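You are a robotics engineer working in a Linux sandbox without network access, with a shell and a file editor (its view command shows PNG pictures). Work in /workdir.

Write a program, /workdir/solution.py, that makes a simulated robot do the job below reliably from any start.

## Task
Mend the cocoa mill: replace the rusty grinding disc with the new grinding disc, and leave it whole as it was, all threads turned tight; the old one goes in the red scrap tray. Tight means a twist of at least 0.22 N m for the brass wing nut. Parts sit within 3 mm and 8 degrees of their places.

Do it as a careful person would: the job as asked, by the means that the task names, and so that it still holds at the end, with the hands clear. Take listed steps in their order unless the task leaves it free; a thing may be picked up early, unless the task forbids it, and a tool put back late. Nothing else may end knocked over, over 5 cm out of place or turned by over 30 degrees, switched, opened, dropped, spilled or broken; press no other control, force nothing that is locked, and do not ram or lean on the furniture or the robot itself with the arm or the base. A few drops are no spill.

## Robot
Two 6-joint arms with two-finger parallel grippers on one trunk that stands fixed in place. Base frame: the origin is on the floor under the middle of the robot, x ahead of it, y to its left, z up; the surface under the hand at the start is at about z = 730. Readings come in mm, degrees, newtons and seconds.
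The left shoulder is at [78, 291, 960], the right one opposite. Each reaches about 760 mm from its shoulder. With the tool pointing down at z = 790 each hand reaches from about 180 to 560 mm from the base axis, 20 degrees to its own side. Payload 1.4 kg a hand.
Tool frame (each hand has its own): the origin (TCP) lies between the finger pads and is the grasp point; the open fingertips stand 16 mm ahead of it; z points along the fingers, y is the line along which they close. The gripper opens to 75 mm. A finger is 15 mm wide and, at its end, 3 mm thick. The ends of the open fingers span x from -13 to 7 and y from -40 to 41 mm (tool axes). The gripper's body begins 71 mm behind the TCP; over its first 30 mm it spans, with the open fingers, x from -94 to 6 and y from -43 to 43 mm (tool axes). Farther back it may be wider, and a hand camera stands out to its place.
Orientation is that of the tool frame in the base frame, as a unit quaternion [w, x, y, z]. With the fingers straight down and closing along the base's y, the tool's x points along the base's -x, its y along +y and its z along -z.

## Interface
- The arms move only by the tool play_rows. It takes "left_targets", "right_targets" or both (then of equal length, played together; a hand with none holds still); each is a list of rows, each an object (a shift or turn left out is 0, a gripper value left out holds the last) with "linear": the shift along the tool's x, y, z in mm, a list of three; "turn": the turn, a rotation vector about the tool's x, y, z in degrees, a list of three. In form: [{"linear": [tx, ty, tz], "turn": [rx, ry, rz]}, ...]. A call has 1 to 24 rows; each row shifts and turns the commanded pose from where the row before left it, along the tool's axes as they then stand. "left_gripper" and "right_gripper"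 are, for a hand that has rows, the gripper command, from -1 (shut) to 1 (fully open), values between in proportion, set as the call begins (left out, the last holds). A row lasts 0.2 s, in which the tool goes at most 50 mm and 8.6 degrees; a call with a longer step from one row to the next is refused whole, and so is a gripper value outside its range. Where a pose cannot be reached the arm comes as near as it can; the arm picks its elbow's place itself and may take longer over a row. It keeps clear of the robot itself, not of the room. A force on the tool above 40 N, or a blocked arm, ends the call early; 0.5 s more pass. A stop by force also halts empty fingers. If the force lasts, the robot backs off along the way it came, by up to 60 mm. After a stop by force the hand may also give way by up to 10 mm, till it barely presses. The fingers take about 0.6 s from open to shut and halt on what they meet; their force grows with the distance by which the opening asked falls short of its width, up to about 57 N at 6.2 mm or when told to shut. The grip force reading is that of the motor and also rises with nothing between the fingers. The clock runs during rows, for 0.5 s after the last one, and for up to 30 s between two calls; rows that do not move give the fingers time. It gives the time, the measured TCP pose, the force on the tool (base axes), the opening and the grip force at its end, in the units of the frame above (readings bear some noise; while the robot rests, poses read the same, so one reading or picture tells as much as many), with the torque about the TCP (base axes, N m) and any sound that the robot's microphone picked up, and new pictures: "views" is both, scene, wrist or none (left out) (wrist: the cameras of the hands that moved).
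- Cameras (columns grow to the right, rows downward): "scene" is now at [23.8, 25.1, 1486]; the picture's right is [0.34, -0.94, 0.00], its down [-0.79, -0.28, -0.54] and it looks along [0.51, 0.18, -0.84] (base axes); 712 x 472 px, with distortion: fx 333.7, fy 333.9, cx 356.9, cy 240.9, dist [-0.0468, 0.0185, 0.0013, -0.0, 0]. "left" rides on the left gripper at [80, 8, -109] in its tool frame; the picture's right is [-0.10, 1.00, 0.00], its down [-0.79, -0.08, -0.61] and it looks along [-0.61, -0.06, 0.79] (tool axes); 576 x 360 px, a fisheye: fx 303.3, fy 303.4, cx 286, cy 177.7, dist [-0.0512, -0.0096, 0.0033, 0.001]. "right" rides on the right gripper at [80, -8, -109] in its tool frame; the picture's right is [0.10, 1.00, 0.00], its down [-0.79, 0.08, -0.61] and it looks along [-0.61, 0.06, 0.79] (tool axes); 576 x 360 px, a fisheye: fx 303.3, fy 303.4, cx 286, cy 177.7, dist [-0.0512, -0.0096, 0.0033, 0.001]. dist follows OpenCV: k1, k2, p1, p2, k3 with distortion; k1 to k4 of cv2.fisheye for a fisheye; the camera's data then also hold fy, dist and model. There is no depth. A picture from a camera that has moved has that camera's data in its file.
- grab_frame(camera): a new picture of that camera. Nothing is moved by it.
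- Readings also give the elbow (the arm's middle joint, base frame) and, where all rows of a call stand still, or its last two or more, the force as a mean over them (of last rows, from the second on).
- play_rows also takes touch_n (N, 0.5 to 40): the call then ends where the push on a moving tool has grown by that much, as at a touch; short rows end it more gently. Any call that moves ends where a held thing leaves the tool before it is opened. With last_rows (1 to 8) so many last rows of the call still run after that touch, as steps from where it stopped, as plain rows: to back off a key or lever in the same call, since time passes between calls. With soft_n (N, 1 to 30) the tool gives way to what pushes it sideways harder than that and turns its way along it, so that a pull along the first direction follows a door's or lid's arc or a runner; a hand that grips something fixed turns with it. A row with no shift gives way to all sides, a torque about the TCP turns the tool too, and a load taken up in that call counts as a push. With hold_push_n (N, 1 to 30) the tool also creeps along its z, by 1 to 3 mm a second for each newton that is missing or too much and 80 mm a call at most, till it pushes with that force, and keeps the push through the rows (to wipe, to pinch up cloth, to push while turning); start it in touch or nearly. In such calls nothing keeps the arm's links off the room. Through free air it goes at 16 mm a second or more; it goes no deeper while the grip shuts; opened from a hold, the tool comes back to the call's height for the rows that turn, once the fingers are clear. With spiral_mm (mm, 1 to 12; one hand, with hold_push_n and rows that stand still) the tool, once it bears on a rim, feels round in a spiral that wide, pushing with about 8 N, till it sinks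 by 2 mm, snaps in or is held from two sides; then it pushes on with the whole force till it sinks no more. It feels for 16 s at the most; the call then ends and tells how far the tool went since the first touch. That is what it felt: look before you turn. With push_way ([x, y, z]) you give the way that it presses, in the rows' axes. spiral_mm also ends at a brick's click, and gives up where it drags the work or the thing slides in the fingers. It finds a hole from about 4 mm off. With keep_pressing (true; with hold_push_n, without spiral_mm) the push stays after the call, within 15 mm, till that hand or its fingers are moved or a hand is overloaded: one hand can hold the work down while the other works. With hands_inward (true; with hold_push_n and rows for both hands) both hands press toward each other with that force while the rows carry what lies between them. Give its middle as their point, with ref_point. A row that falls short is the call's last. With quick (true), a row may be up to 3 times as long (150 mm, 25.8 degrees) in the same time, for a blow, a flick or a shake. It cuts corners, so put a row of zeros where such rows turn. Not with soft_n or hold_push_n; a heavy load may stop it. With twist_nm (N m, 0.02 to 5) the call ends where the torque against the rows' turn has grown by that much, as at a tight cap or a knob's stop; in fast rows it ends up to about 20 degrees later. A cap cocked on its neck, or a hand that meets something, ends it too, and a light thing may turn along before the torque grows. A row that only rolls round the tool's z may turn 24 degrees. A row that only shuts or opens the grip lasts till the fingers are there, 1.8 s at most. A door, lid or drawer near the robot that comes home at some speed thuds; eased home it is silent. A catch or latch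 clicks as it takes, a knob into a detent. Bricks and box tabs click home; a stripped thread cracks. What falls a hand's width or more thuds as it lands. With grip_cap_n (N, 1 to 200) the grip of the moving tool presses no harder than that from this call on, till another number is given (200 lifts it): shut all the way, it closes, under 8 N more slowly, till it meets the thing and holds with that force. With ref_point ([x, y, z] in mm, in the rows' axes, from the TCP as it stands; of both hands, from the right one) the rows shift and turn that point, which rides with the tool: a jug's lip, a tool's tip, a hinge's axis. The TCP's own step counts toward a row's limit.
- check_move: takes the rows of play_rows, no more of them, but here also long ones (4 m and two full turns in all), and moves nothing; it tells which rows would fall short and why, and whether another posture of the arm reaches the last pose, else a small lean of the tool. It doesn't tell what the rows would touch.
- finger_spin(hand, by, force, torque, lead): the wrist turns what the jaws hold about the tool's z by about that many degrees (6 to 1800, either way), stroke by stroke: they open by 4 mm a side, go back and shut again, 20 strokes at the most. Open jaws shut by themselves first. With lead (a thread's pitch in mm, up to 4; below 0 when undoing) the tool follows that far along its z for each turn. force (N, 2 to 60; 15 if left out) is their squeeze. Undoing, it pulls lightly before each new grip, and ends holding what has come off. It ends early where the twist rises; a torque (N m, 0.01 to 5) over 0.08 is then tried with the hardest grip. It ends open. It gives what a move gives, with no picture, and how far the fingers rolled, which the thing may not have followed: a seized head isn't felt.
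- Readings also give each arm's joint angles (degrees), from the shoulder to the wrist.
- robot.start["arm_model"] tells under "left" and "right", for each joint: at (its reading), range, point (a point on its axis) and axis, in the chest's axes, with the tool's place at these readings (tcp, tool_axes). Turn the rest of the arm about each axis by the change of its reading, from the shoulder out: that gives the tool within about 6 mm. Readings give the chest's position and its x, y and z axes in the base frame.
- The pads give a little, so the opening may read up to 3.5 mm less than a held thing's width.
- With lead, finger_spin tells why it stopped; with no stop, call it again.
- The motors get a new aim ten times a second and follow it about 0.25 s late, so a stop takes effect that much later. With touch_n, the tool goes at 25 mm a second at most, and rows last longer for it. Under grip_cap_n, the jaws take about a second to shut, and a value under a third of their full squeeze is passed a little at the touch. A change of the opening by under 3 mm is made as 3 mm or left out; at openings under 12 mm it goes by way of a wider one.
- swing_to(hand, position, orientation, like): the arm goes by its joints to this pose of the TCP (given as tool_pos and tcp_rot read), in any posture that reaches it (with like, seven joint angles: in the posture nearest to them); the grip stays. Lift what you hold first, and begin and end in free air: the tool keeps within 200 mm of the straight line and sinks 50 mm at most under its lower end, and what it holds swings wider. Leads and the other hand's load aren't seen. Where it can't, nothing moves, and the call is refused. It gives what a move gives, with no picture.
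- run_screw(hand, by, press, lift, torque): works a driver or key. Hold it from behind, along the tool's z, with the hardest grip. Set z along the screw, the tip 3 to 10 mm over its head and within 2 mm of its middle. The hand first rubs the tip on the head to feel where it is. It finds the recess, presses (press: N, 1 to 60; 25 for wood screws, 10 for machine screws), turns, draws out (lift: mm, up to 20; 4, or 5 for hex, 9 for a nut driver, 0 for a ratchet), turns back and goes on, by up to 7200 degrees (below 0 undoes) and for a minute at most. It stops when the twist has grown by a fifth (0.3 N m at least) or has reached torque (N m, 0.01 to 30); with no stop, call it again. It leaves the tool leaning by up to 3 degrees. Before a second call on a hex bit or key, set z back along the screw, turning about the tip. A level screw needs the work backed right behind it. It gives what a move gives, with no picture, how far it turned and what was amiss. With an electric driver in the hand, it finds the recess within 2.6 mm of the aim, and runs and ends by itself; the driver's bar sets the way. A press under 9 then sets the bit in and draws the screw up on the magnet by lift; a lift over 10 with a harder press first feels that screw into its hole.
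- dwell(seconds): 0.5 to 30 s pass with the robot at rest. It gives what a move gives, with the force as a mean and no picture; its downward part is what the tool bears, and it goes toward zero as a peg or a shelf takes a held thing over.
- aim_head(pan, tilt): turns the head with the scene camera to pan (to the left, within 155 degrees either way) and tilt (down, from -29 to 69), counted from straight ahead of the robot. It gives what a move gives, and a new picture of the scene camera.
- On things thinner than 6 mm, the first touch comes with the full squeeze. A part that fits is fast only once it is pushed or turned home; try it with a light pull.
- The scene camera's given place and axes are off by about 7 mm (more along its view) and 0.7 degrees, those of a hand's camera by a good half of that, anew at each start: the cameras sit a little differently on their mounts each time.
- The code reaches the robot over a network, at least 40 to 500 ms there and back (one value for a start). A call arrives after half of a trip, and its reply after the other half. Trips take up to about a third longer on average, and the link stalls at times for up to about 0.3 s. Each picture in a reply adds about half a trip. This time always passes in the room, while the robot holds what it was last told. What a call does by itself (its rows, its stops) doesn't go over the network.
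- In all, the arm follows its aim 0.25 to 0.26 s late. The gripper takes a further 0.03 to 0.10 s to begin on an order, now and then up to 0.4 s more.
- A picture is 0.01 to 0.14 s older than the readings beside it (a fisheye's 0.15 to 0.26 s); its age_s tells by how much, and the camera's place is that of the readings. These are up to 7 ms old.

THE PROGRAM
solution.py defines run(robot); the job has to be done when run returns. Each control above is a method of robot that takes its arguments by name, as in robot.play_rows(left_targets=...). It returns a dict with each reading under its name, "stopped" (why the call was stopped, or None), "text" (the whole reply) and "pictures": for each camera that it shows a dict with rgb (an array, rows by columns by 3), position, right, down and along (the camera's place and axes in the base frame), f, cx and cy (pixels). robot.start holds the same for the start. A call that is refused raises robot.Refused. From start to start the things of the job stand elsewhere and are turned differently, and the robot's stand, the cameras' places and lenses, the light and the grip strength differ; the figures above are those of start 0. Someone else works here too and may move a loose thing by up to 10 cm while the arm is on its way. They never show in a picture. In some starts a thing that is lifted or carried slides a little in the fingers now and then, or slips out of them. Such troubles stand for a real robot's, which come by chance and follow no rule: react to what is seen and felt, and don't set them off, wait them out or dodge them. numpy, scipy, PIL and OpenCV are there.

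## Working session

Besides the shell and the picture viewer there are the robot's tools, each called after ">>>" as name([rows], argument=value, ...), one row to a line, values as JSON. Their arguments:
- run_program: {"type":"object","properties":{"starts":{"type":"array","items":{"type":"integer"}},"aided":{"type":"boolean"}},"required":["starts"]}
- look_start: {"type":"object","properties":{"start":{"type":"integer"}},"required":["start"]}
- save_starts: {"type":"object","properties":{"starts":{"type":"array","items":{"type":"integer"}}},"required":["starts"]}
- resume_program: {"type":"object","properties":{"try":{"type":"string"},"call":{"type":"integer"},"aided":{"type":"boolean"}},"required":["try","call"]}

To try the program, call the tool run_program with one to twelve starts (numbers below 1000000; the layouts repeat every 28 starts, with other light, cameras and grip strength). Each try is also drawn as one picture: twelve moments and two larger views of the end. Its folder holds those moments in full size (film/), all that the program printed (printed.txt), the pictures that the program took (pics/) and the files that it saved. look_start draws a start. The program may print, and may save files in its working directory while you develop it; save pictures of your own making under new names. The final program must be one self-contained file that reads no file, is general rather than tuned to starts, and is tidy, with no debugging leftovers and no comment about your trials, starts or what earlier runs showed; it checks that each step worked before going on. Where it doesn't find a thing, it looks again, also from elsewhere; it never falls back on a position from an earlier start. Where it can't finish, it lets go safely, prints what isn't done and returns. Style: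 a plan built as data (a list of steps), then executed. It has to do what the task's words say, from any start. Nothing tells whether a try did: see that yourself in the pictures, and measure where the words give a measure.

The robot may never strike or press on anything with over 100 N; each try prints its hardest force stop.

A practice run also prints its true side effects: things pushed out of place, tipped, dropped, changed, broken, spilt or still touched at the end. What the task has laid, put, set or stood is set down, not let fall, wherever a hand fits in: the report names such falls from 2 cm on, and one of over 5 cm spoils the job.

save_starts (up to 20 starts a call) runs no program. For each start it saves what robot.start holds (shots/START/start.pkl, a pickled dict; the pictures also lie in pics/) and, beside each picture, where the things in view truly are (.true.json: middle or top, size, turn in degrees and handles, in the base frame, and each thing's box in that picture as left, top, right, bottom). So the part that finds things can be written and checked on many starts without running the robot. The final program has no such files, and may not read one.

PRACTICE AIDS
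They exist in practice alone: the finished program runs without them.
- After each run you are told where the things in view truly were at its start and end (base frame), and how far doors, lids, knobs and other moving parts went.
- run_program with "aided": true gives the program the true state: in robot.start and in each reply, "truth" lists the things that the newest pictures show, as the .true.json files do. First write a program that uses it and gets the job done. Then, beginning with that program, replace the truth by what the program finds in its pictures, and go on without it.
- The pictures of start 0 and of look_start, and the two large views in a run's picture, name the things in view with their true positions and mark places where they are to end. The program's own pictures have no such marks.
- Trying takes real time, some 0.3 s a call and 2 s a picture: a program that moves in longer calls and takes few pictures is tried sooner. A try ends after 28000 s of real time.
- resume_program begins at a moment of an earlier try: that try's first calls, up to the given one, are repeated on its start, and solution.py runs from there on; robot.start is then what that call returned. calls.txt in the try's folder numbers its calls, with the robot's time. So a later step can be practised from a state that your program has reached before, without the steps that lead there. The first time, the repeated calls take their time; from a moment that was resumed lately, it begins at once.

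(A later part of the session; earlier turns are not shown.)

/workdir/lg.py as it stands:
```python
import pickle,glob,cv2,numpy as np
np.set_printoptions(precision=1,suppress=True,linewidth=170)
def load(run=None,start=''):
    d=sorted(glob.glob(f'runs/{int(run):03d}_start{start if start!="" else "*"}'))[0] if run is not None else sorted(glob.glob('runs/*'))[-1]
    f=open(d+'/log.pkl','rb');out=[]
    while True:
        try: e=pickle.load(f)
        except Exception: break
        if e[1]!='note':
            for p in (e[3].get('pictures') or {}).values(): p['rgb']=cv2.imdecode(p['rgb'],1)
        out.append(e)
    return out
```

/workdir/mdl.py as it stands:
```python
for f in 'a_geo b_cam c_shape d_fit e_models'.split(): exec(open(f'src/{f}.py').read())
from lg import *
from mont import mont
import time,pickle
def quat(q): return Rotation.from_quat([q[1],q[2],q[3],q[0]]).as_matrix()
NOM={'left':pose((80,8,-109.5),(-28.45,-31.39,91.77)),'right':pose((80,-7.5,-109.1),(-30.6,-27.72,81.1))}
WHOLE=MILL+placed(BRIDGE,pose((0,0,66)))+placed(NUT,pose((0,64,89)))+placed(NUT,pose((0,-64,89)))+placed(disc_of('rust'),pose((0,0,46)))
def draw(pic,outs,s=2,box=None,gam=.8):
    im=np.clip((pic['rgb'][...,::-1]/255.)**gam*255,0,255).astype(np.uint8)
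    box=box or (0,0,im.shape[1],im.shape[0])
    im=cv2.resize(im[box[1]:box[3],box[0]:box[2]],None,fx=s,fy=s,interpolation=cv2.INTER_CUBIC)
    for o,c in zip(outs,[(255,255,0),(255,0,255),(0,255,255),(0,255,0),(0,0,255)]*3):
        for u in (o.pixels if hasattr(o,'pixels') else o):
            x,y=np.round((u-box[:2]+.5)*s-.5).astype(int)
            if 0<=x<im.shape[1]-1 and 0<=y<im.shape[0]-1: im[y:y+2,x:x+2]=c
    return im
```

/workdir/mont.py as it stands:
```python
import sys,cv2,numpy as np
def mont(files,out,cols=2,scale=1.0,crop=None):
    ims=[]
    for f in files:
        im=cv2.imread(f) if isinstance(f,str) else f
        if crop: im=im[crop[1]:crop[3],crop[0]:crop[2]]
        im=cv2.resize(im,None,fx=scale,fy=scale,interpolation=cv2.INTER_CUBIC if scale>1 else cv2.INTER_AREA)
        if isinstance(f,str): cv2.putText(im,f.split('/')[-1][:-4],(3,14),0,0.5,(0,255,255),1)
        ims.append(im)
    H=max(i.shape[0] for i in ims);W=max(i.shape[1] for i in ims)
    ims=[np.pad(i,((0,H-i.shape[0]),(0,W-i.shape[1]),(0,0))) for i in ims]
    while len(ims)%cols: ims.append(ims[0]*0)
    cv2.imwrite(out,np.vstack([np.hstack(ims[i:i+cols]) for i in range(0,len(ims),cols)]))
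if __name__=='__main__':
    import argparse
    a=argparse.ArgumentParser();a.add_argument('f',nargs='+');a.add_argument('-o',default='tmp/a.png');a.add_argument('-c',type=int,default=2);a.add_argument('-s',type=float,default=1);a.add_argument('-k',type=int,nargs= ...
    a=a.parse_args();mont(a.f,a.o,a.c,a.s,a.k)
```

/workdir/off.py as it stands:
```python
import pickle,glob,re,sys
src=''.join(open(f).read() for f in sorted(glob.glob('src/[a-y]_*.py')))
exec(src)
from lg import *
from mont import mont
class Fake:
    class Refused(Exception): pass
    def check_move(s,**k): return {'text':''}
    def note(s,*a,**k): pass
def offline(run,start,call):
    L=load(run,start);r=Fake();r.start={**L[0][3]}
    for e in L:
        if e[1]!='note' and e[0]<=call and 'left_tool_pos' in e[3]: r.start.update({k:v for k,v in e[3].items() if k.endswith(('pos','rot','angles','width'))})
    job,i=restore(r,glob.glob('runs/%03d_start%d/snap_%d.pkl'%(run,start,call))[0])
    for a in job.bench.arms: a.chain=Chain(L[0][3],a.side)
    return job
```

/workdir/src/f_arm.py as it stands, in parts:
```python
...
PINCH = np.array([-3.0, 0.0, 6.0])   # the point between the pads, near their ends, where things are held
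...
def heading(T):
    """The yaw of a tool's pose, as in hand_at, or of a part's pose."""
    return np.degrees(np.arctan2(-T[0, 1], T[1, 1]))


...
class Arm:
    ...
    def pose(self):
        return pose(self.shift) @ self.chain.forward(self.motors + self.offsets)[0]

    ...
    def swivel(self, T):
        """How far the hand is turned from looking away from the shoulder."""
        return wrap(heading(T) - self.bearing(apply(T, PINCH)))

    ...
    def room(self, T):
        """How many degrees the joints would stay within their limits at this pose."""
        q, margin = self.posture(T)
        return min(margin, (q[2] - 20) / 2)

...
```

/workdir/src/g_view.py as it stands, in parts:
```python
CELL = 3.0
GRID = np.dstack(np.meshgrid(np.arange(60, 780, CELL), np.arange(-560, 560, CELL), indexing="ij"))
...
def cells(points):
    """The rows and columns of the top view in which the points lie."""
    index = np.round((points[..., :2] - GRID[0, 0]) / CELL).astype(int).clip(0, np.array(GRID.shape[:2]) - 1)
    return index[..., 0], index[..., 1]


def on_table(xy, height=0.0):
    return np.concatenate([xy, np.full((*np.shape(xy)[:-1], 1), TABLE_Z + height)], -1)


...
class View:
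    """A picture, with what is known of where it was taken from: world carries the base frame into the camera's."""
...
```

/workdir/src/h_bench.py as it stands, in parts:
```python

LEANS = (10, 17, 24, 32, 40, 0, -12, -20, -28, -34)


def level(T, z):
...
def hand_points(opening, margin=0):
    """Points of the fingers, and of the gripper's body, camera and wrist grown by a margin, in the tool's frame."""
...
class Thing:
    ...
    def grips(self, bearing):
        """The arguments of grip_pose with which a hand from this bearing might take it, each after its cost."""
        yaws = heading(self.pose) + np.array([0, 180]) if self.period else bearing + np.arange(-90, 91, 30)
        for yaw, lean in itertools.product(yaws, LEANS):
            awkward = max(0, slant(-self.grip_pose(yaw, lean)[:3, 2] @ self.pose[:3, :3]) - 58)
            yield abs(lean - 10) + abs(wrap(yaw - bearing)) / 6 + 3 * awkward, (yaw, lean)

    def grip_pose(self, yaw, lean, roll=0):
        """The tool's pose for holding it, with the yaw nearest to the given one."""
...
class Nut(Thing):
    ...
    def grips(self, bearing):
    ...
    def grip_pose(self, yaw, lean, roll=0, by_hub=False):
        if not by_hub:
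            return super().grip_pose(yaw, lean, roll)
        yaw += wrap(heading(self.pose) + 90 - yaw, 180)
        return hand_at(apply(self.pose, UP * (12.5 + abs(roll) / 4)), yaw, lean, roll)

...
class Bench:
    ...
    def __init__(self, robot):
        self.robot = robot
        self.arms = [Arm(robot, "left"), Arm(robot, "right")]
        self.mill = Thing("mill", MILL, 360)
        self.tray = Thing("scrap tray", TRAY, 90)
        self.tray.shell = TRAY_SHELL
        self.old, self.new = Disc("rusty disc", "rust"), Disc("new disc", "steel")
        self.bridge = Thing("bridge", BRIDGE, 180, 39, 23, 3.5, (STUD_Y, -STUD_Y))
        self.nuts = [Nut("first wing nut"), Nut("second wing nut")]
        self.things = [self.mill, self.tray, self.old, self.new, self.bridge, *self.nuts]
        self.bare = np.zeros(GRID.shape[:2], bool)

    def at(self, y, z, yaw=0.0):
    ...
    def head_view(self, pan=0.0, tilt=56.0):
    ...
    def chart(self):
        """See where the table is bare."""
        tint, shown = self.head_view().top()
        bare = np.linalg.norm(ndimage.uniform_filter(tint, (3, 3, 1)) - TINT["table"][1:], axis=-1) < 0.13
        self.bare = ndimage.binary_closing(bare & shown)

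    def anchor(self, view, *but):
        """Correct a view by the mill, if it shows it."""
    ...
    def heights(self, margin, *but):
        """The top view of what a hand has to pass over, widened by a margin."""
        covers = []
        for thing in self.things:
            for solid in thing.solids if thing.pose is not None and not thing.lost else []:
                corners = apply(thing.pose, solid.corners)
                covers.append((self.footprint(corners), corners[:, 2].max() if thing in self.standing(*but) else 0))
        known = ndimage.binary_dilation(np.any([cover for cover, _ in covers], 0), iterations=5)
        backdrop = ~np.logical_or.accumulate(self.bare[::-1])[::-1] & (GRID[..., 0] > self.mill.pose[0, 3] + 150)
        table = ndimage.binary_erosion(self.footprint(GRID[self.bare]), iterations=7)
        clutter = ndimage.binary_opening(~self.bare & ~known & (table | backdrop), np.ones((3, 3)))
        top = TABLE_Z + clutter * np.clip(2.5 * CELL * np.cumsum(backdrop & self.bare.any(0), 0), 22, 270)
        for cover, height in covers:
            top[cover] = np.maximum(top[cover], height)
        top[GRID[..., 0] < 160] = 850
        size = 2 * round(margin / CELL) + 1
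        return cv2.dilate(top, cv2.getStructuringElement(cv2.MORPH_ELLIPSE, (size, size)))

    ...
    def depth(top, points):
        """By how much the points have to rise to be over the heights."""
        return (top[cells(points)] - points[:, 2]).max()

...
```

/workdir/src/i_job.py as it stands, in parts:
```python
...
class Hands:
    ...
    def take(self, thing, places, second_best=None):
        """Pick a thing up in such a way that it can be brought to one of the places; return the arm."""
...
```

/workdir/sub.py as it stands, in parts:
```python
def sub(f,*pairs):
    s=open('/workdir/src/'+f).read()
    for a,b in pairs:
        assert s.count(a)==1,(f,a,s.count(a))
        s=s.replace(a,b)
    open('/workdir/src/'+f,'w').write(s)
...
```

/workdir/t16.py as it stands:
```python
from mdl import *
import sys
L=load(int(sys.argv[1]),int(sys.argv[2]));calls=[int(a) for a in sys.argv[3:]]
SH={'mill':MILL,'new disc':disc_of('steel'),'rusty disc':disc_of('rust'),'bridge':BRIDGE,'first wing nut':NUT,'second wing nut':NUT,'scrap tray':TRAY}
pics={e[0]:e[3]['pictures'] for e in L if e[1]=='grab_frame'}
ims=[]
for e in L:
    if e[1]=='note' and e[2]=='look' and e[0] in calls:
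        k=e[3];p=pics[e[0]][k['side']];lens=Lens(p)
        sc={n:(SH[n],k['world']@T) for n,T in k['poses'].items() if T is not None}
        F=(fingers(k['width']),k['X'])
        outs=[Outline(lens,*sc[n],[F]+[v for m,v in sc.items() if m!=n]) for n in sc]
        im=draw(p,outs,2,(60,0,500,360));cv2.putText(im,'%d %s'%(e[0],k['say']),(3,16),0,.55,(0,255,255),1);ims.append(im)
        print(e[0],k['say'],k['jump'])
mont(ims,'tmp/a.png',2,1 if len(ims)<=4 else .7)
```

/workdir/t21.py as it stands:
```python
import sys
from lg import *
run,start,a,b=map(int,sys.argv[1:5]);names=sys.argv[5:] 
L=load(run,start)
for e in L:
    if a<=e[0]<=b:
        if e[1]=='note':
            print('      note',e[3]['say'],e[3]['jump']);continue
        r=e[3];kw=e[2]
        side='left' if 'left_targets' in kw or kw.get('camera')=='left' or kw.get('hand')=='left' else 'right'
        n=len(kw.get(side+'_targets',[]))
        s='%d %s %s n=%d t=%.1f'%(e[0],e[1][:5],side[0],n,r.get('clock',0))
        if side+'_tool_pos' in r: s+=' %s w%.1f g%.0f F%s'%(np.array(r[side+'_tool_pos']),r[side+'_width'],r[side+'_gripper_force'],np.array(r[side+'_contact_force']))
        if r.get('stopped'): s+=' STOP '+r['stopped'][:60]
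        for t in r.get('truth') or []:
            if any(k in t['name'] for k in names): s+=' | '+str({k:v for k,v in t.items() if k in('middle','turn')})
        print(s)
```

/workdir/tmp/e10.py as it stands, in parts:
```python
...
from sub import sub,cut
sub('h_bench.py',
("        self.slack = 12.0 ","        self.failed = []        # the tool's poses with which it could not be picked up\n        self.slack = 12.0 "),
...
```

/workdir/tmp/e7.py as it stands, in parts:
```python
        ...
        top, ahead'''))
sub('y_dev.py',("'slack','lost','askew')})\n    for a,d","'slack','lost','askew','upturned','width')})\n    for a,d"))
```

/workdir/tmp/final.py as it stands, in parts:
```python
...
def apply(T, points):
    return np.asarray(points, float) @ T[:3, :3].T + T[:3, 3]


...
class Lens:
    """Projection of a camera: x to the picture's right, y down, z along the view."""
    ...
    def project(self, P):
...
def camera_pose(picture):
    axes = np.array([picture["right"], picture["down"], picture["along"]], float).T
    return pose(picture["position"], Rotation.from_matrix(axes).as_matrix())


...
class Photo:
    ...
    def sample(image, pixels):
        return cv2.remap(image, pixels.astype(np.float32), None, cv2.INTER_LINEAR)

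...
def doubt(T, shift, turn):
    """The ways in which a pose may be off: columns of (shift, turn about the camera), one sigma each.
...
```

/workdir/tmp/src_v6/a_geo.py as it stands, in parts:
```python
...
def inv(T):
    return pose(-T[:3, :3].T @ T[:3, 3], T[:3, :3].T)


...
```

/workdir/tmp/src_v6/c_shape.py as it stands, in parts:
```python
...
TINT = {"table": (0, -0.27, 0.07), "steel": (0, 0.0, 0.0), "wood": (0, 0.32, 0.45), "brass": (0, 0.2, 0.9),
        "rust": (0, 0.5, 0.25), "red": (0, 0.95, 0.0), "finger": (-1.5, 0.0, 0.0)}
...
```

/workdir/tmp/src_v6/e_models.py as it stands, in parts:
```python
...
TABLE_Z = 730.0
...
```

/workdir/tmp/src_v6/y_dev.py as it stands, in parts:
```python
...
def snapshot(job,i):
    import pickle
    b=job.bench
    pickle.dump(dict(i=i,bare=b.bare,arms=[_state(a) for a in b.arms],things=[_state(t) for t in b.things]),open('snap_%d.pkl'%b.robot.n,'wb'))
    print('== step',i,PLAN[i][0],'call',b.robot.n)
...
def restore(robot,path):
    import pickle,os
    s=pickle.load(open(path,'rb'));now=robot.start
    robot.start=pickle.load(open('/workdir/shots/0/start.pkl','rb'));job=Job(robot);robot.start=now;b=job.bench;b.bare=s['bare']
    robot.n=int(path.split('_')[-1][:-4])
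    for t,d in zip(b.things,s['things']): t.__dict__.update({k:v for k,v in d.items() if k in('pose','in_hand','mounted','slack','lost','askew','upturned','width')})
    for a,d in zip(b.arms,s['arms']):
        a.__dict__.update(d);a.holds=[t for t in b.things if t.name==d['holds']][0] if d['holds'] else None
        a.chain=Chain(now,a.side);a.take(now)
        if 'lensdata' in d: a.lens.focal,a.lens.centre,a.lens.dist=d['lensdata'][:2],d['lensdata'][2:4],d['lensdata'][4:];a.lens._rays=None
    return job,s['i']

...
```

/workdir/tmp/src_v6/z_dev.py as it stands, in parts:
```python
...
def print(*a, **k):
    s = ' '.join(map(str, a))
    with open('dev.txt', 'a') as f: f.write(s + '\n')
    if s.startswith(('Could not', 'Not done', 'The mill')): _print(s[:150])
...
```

```bash
cd /workdir; cut -c1-180 runs/040_start33/dev.txt | sed -n '/step 3/,$p' | head -14; echo; cut -c1-180 runs/040_start30/dev.txt | sed -n '/step 7/,$p' | head -16; grep -n "lowered" runs/040_start30/dev.txt; ls runs/040_start33/*.pkl runs/040_start30/*.pkl
```

```text
== step 3 take off the bridge call 266
 take 273 bridge right swivel -21 (10,) [ 443.6 -144.7  796. ] 
Could not take off the bridge: stopped in row 10 (right hand): the held thing left the tool; the commanded pose is now the measured one
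   at call 286
  review scrap tray 0.89
  review new disc 0.66
  review first wing nut 0.77
  review second wing nut 0.09
  hunt 297 bridge [ 436.1 -220.4  847.7] | 0.63 0.13 302 0.14 [ 654.8 -433.6  828.4] tilt 119 False
  hunt 306 bridge [439.5 -99.9 777.3] | 0.72 0.36 144 0.13 [358.9 368.7 773.4] tilt 72 False
  hunt 309 bridge [486.6 -28.2 751. ] | 0.73 0.24 652 0.23 [637.2  70.2 819.1] tilt 122 False
  hunt 318 bridge [441.4 -99.8 779.4] | 0.68 0.18 685 0.29 [691.8  35.4 794.1] tilt 52 False
  hunt 321 bridge [486.6 -28.2 750.9] | -70.72 0.35 -142 -0.21 [ 439.6 -231.1  850.1] tilt 2 False
  hunt 324 bridge [ 436.1 -220.4  847.7] | 0.66 0.16 549 0.14 [ 207.4 -183.7  811.7] tilt 90 False

== step 7 screw on the first wing nut call 454
 take 461 first wing nut right swivel -0 (10,) [ 374.8 -261.6  730. ] 
  spot first wing nut 0.72 0.79 [ 343.6 -337.5  730.6]
Could not screw on the first wing nut: the first wing nut has been moved
   at call 464
  review scrap tray 0.88
  review rusty disc 0.70
  review first wing nut 0.70
  review second wing nut 0.58
Could not screw on the first wing nut: there is no way to take the first wing nut
   at call 470
  review scrap tray 0.88
  review rusty disc 0.69
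  review first wing nut 0.71
  review second wing nut 0.60
Could not screw on the first wing nut: there is no way to take the first wing nut
12: lowered first wing nut [-0.  -1.  -0.5] [-0.  -1.   5.5] tilt 0 lean 9
20: lowered second wing nut [ 1.5 -0.1 -0.6] [ 1.4 -0.   9.4] tilt 0 lean 10
23: lowered bridge [-0.8 -0.1  0.1] [-0.7 -0.3  6.1] tilt 0 lean 10
26: lowered rusty disc [ 3.   1.5 -0.1] [2.8 1.4 9.9] tilt 0 lean 18
runs/040_start30/log.pkl
runs/040_start30/snap_0.pkl
runs/040_start30/snap_12.pkl
runs/040_start30/snap_135.pkl
runs/040_start30/snap_261.pkl
runs/040_start30/snap_291.pkl
runs/040_start30/snap_331.pkl
runs/040_start30/snap_411.pkl
runs/040_start30/snap_454.pkl
runs/040_start33/log.pkl
runs/040_start33/snap_0.pkl
runs/040_start33/snap_12.pkl
runs/040_start33/snap_140.pkl
runs/040_start33/snap_266.pkl
```

View /workdir/runs/040_start33/film.png

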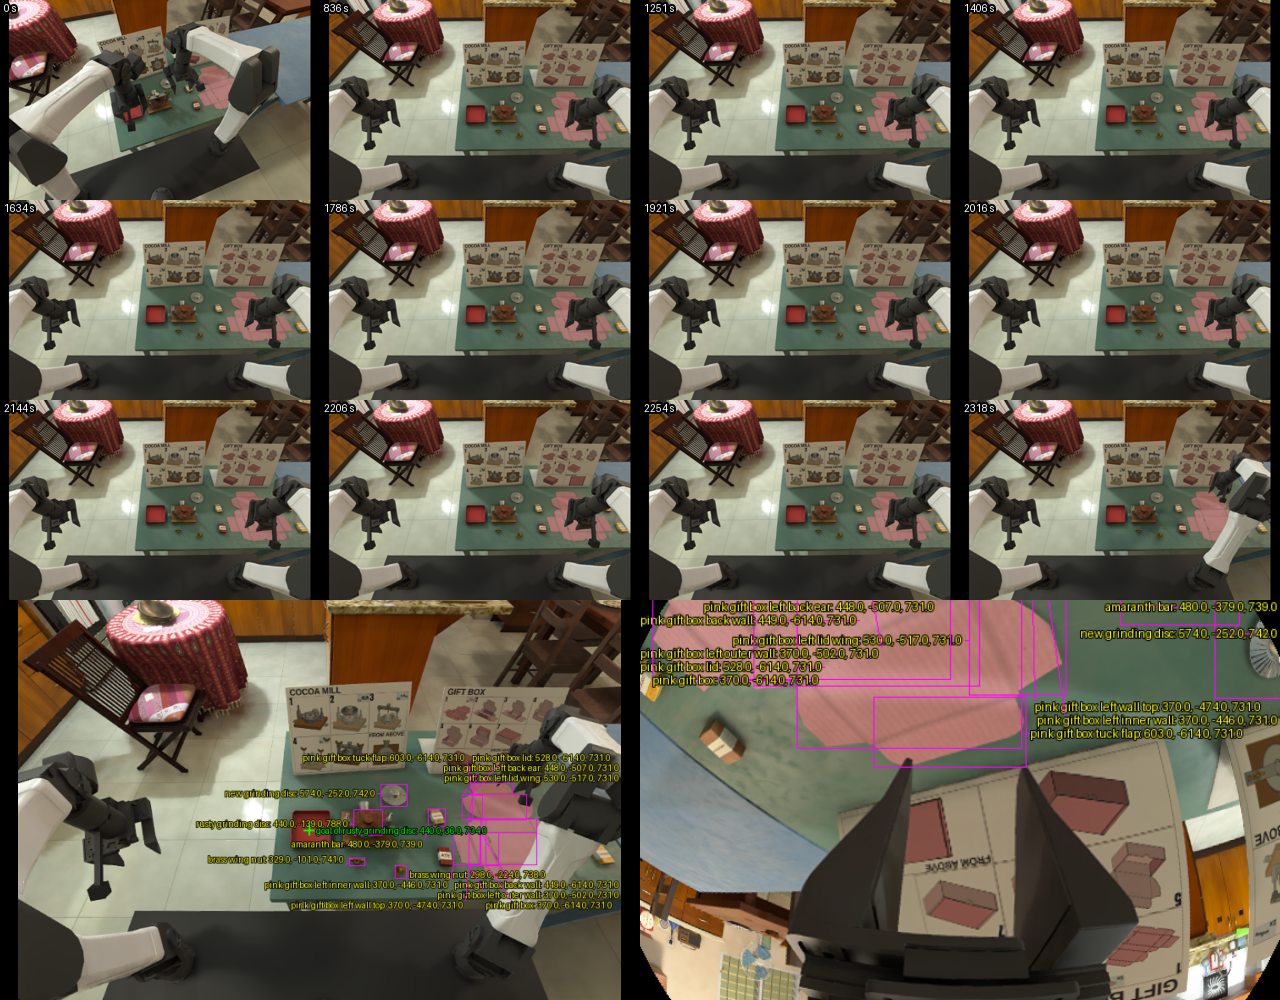

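```bash
cd /workdir && python3 t21.py 40 33 279 293; python3 - <<'E'
from off import *
np.set_printoptions(precision=1,suppress=True,linewidth=170)
L=load(40,33);job=offline(40,33,266);arm=job.bench.arms[1]
print([ (t.name,t.pose[:3,3]) for t in job.bench.nuts])
for c in (286,287,288):
    e=[e for e in L if e[0]==c and e[1]!='note'][0]
    print(c,e[1],{k:v for k,v in e[2].items() if 'targets' not in k},[l for l in e[3].get('text','').split('\n') if not l.startswith(('left_','right_','chest','head','right joints'))])
e=[e for e in L if e[0]==286 and e[1]=='play_rows'][0]
p=[x for x in L if x[0]<286 and x[1]=='play_rows'][-1]
arm.take(p[3]);T=arm.read
for i,r in enumerate(e[2]['right_targets']):
    T=T@pose(r['linear'],r['turn']);print(i+1,apply(T,PINCH),'%.0f'%heading(T))
E
```

```text
279 grab_ r n=0 t=0.0
      note 0.69/425 bridge 0.68 [-1.2 -0.5  0.3]
280 play_ r n=6 t=596.2 [ 436.3 -137.5  839.4] w44.9 g0 F[-0.2 -0.3  2.1]
281 grab_ r n=0 t=0.0
      note 0.66/480 bridge 0.65 [ 0.8  0.4 -0.1]
282 play_ r n=4 t=598.5 [ 436.2 -137.8  838.6] w23.1 g54 F[-0.3 -0.6  4.2]
283 play_ r n=12 t=601.5 [ 435.  -138.2  880.1] w23.1 g53 F[-0.3 -1.5 -5.7]
284 grab_ r n=0 t=0.0
      note 0.69/479 held 0.66 [-0.3 -0.6 -1.5]
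285 check r n=2 t=0.0
286 play_ r n=22 t=606.0 [ 428.1 -216.8  891.8] w0.0 g39 F[ 0.  -0.1 -0.1] STOP stopped in row 10 (right hand): the held thing left the tool
287 play_ r n=3 t=607.1 [ 428.1 -216.8  891.8] w0.0 g39 F[-0.5 -0.4 -0.4]
288 play_ r n=4 t=608.9 [ 428.1 -216.6  891.8] w45.2 g0 F[-0.3  0.4 -0.2]
289 play_ r n=24 t=614.3 [ 254.5 -392.8  957.3] w45.2 g0 F[ 4.  -0.9  1.7]
290 play_ r n=2 t=615.2 [ 254.3 -392.6  957.3] w45.2 g0 F[ 3.8 -1.3  1.7]
291 swing r n=0 t=616.0 [ 253.9 -393.7  956.5] w45.2 g0 F[-1.1  1.8 -0.7]
292 aim_h r n=0 t=617.0 [ 253.8 -394.   956.5] w45.2 g0 F[-0.8  1.4 -0.2]
293 grab_ r n=0 t=0.0
[('first wing nut', array([ 330.8, -108.6,  730. ])), ('second wing nut', array([ 330.7, -199.9,  730. ]))]
286 play_rows {} ['clock: 606.0', 'heard: thud', 'stopped in row 10 (right hand): the held thing left the tool; the commanded pose is now the measured one']
287 play_rows {'right_gripper': -1.0} ['clock: 607.1']
288 play_rows {'right_gripper': 0.19999999999999996} ['clock: 608.9']
1 [ 439.1 -138.2  888. ] -1
2 [ 435.4 -150.2  881.6] 5
3 [ 434.  -158.9  881.6] 10
4 [ 432.6 -167.6  881.5] 15
5 [ 431.3 -176.3  881.5] 20
6 [ 429.6 -185.2  870.4] 25
7 [ 428.2 -194.   870.4] 29
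8 [ 426.9 -202.7  870.4] 34
9 [ 425.4 -211.5  870.4] 39
10 [ 422.4 -220.6  870.5] 44
11 [ 418.3 -230.   870.6] 48
12 [ 416.9 -238.7  870.6] 53
13 [ 415.5 -247.4  870.7] 58
14 [ 414.  -252.2  835.4] 60
15 [ 411.8 -257.   814. ] 62
16 [ 409.  -266.2  794.3] 67
17 [ 407.2 -275.   790.2] 72
18 [ 405.5 -283.8  786. ] 76
19 [ 403.8 -292.5  781.9] 81
20 [ 403.8 -292.5  781.9] 81
21 [ 403.8 -292.5  781.9] 81
22 [ 403.8 -292.5  781.9] 81
```

```bash
cd /workdir && cat off.py; python3 t16.py 40 30 463 464; cat > t38.py <<'E'
from off import *
import sys
np.set_printoptions(precision=1,suppress=True,linewidth=170)
L=load(40,30);job=offline(40,30,454);b=job.bench
k=[e for e in L if e[1]=='note' and e[2]=='look'][-1][3]
nut=b.nuts[0];nut.pose=k['poses']['first wing nut'];print(nut.pose[:3,3],heading(nut.pose))
pic=[e for e in L if e[1]=='grab_frame' and 'scene' in e[3]['pictures'] and e[0]<=470][-1][3]['pictures']['scene']
view=View(pic,Lens(pic),inv(camera_pose(pic)),doubt(np.eye(4),(5,5,7),0.7));b.anchor(view)
b.head_view=lambda *a:view
b.chart()
top=b.heights(4,nut)
im=cv2.applyColorMap(np.clip((top-730)*5,0,255).astype(np.uint8),cv2.COLORMAP_JET)
im[cells(apply(nut.pose,nut.points))]=255
rgb=view.photo.sample(view.photo.rgb,view.lens.project(apply(view.world,on_table(GRID)))).astype(np.uint8)[...,::-1]
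out=np.hstack([a[30:170,30:170][::-1,::-1] for a in (im,rgb)])
cv2.imwrite('tmp/b.png',cv2.resize(out,None,fx=4,fy=4,interpolation=cv2.INTER_NEAREST))
if __name__=='__main__':
  points=hand_points(nut.opening-2)
  for arm,grip in b.grips(nut,top)[:14]:
    T=nut.grip_pose(*grip)
    print(arm.side,np.array(grip),'sw %.0f depth %.0f room %.0f'%(arm.swivel(T),b.depth(top,apply(T,points)),arm.room(T)))
E
python3 t38.py
```

```text
import pickle,glob,re,sys
src=''.join(open(f).read() for f in sorted(glob.glob('src/[a-y]_*.py')))
exec(src)
from lg import *
from mont import mont
class Fake:
    class Refused(Exception): pass
    def check_move(s,**k): return {'text':''}
    def note(s,*a,**k): pass
def offline(run,start,call):
    L=load(run,start);r=Fake();r.start={**L[0][3]}
    for e in L:
        if e[1]!='note' and e[0]<=call and 'left_tool_pos' in e[3]: r.start.update({k:v for k,v in e[3].items() if k.endswith(('pos','rot','angles','width'))})
    job,i=restore(r,glob.glob('runs/%03d_start%d/snap_%d.pkl'%(run,start,call))[0])
    for a in job.bench.arms: a.chain=Chain(L[0][3],a.side)
    return job
464 0.59/592 first wing nut 0.79 [-2.7 -0.6  3.5]
[ 343.9 -337.4  730. ] -156.0866957337783
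right [23.9 10. ] sw 31 depth 14 room 43
right [23.9 17. ] sw 31 depth 13 room 36
right [23.9  0. ] sw 31 depth 14 room 51
right [23.9 24. ] sw 31 depth 15 room 30
right [-156.1   10. ] sw -149 depth 14 room -31
right [23.9 32. ] sw 31 depth 15 room 23
right [ 23.9 -12. ] sw 31 depth 13 room 45
right [-156.1   17. ] sw -149 depth 15 room -34
right [-156.1    0. ] sw -149 depth 14 room -27
right [23.9 40. ] sw 31 depth 15 room 17
right [ 23.9 -20. ] sw 31 depth 14 room 38
right [-156.1   24. ] sw -149 depth 15 room -37
right [-66.1  10.    0.    1. ] sw -59 depth 19 room 43
right [ 23.9  10.  -12.    0. ] sw 31 depth 5 room 37
```

View /workdir/tmp/b.png

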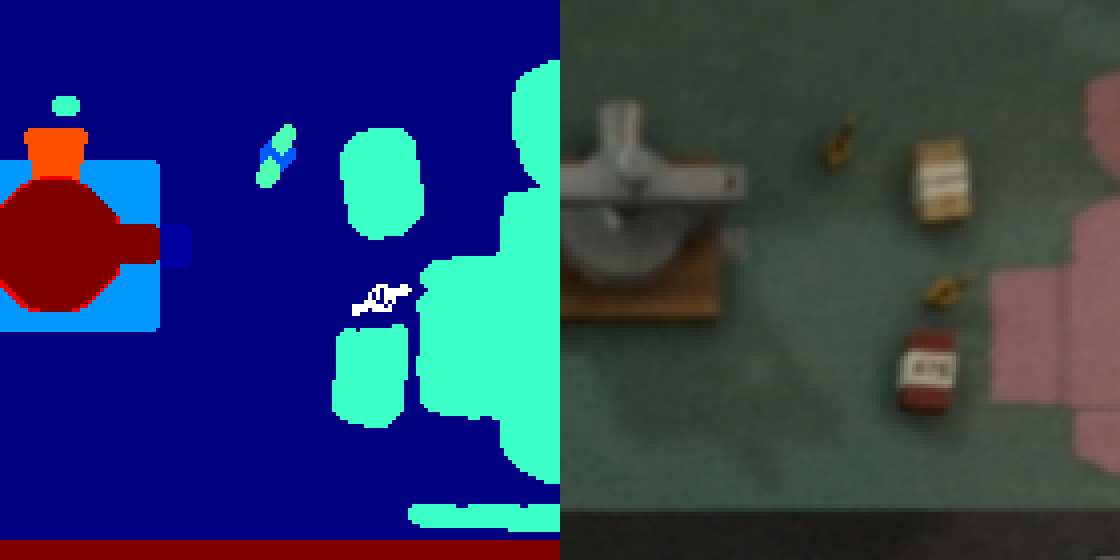

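View /workdir/tmp/a.png

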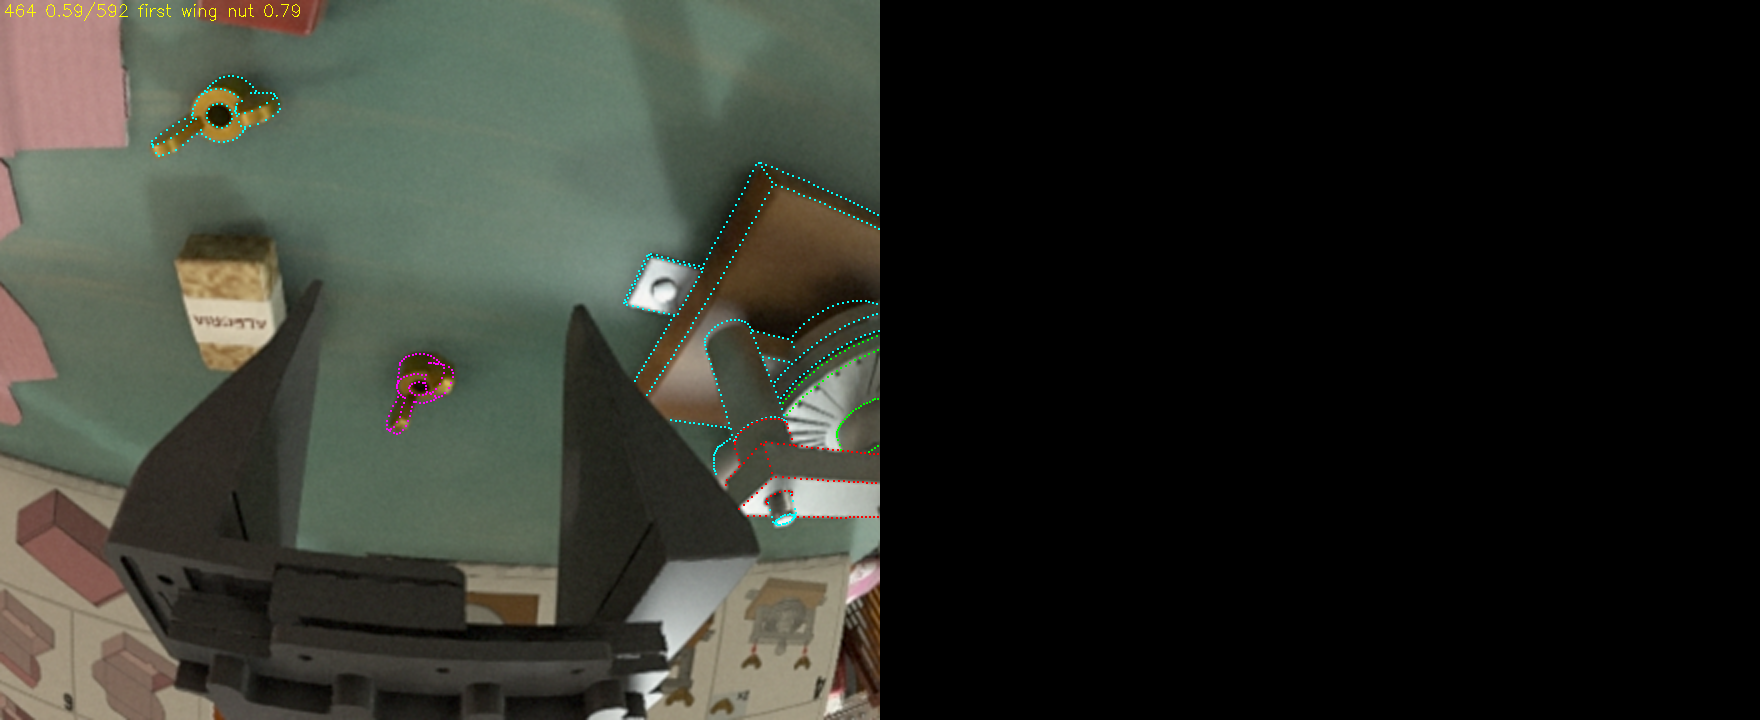

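```bash
cd /workdir && cat > t39.py <<'E'
from off import *
import os
np.set_printoptions(precision=2,suppress=True,linewidth=170)
def first_charts(d):
    f=open(d+'/log.pkl','rb');out=[]
    for _ in range(30):
        try:e=pickle.load(f)
        except Exception:break
        if e[1]=='grab_frame' and 'scene' in e[3]['pictures']:
            p=e[3]['pictures']['scene'];p['rgb']=cv2.imdecode(p['rgb'],1);out.append(p)
    return out
data=[]
for d in sorted(glob.glob('runs/03[019]_*')+glob.glob('runs/040_*')+glob.glob('runs/024_*')):
    if not os.path.exists(d+'/snap_12.pkl'): continue
    s=pickle.load(open(d+'/snap_12.pkl','rb'));M=s['things'][0]['pose']
    pic=first_charts(d)[1]
    view=View(pic,Lens(pic),inv(camera_pose(pic)),doubt(np.eye(4),(5,5,7),0.7))
    tint,shown=view.top();tint=ndimage.uniform_filter(tint,(3,3,1))
    data.append((d,M,tint,shown,view.photo.sample(view.photo.rgb,view.lens.project(apply(view.world,on_table(GRID))))))
    pts=np.array([(x,y) for x in(-100,-70,-40) for y in(-315,-340,-370)])+M[:2,3]
    ok=shown[cells(pts)]
    print(d[5:],np.median(tint[cells(pts)],0),end=' | ')
pickle.dump(data,open('tmp/charts.pkl','wb'))
E
python3 t39.py
```

```text
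024_start12 [ 0.23 -0.08] | 024_start13 [ 0.25 -0.08] | 024_start15 [ 0.25 -0.08] | 024_start16 [ 0.26 -0.07] | 024_start4 [ 0.26 -0.07] | 024_start6 [ 0.25 -0.07] | 030_start15 [ 0.25 -0.08] | 030_start16 [ 0.26 -0.07] | 030_start17 [ 0.26 -0.07] | 030_start18 [ 0.24 -0.08] | 030_start19 [ 0.25 -0.07] | 030_start20 [ 0.25 -0.07] | 031_start22 [ 0.26 -0.07] | 031_start23 [ 0.27 -0.06] | 031_start24 [ 0.25 -0.07] | 031_start25 [ 0.26 -0.07] | 031_start26 [ 0.26 -0.07] | 031_start27 [ 0.28 -0.04] | 039_start28 [ 0.25 -0.08] | 039_start29 [ 0.25 -0.08] | 039_start32 [ 0.25 -0.07] | 039_start37 [ 0.24 -0.07] | 039_start50 [ 0.25 -0.07] | 039_start52 [ 0.25 -0.07] | 040_start30 [ 0.26 -0.08] | 040_start31 [ 0.25 -0.07] | 040_start33 [ 0.25 -0.08] | 040_start39 [ 0.24 -0.07] | 040_start40 [ 0.25 -0.08] | 040_start41 [ 0.26 -0.08] | 040_start42 [ 0.26 -0.07] | 040_start43 [ 0.26 -0.08] | 040_start46 [ 0.24 -0.07] | 040_start49 [ 0.26 -0.07] | 040_start55 [ 0.29 -0.05] | 040_start65 [ 0.24 -0.08] | 
```

```bash
cd /workdir && python3 - <<'E'
from sub import *
sub('h_bench.py',('''LEANS = (10, 17, 24, 32, 40, 0, -12, -20, -28, -34)
''','''LEANS = (10, 17, 24, 32, 40, 0, -12, -20, -28, -34)
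CARD_TINT = (0.255, -0.07)   # of the pink card that lies flat on the table
'''),('''        self.bare = np.zeros(GRID.shape[:2], bool)
''','''        self.bare, self.card = np.zeros((2, *GRID.shape[:2]), bool)
'''),('''        """See where the table is bare."""
        tint, shown = self.head_view().top()
        bare = np.linalg.norm(ndimage.uniform_filter(tint, (3, 3, 1)) - TINT["table"][1:], axis=-1) < 0.13
        self.bare = ndimage.binary_closing(bare & shown)
''','''        """See where the table is bare, and where only card lies on it."""
        tint, shown = self.head_view().top()
        tint = ndimage.uniform_filter(tint, (3, 3, 1))
        bare, card = (shown & (np.linalg.norm(tint - each, axis=-1) < 0.13) for each in (TINT["table"][1:], CARD_TINT))
        self.bare = ndimage.binary_closing(bare)
        self.card = ndimage.binary_dilation(ndimage.binary_opening(card, np.ones((9, 9))), iterations=2)
'''),('''        clutter = ndimage.binary_opening(~self.bare & ~known & (table | backdrop), np.ones((3, 3)))
        top = TABLE_Z + clutter * np.clip(2.5 * CELL * np.cumsum(backdrop & self.bare.any(0), 0), 22, 270)
''','''        clutter = ndimage.binary_opening(~self.bare & ~known & (table & ~self.card | backdrop), np.ones((3, 3)))
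        top = TABLE_Z + clutter * np.clip(2.5 * CELL * np.cumsum(backdrop & self.bare.any(0), 0), 22, 270)
'''))
sub('y_dev.py',("dict(i=i,bare=b.bare,","dict(i=i,bare=b.bare,card=b.card,"),("b.bare=s['bare']\n","b.bare=s['bare'];b.card=s.get('card',b.card)\n"))
E
cat > t40.py <<'E'
from off import *
data=pickle.load(open('tmp/charts.pkl','rb'));ims=[]
for d,M,tint,shown,rgb in data[::3]:
    card=shown&(np.linalg.norm(tint-CARD_TINT,axis=-1)<0.13)
    card=ndimage.binary_dilation(ndimage.binary_opening(card,np.ones((9,9))),iterations=2)
    im=np.clip(rgb[...,::-1]*1.4,0,255).astype(np.uint8);im[card&~ndimage.binary_erosion(card)]=(0,255,255)
    ims.append(im[::-1,::-1].copy())
mont(ims,'tmp/a.png',4,1.15)
E
python3 t40.py; python3 t38.py | head -5
```

```text
[ 343.9 -337.4  730. ] -156.0866957337783
right [23.9 10. ] sw 31 depth -5 room 43
right [23.9 17. ] sw 31 depth 1 room 36
right [-156.1   10. ] sw -149 depth -1 room -31
right [23.9 24. ] sw 31 depth 1 room 30
```

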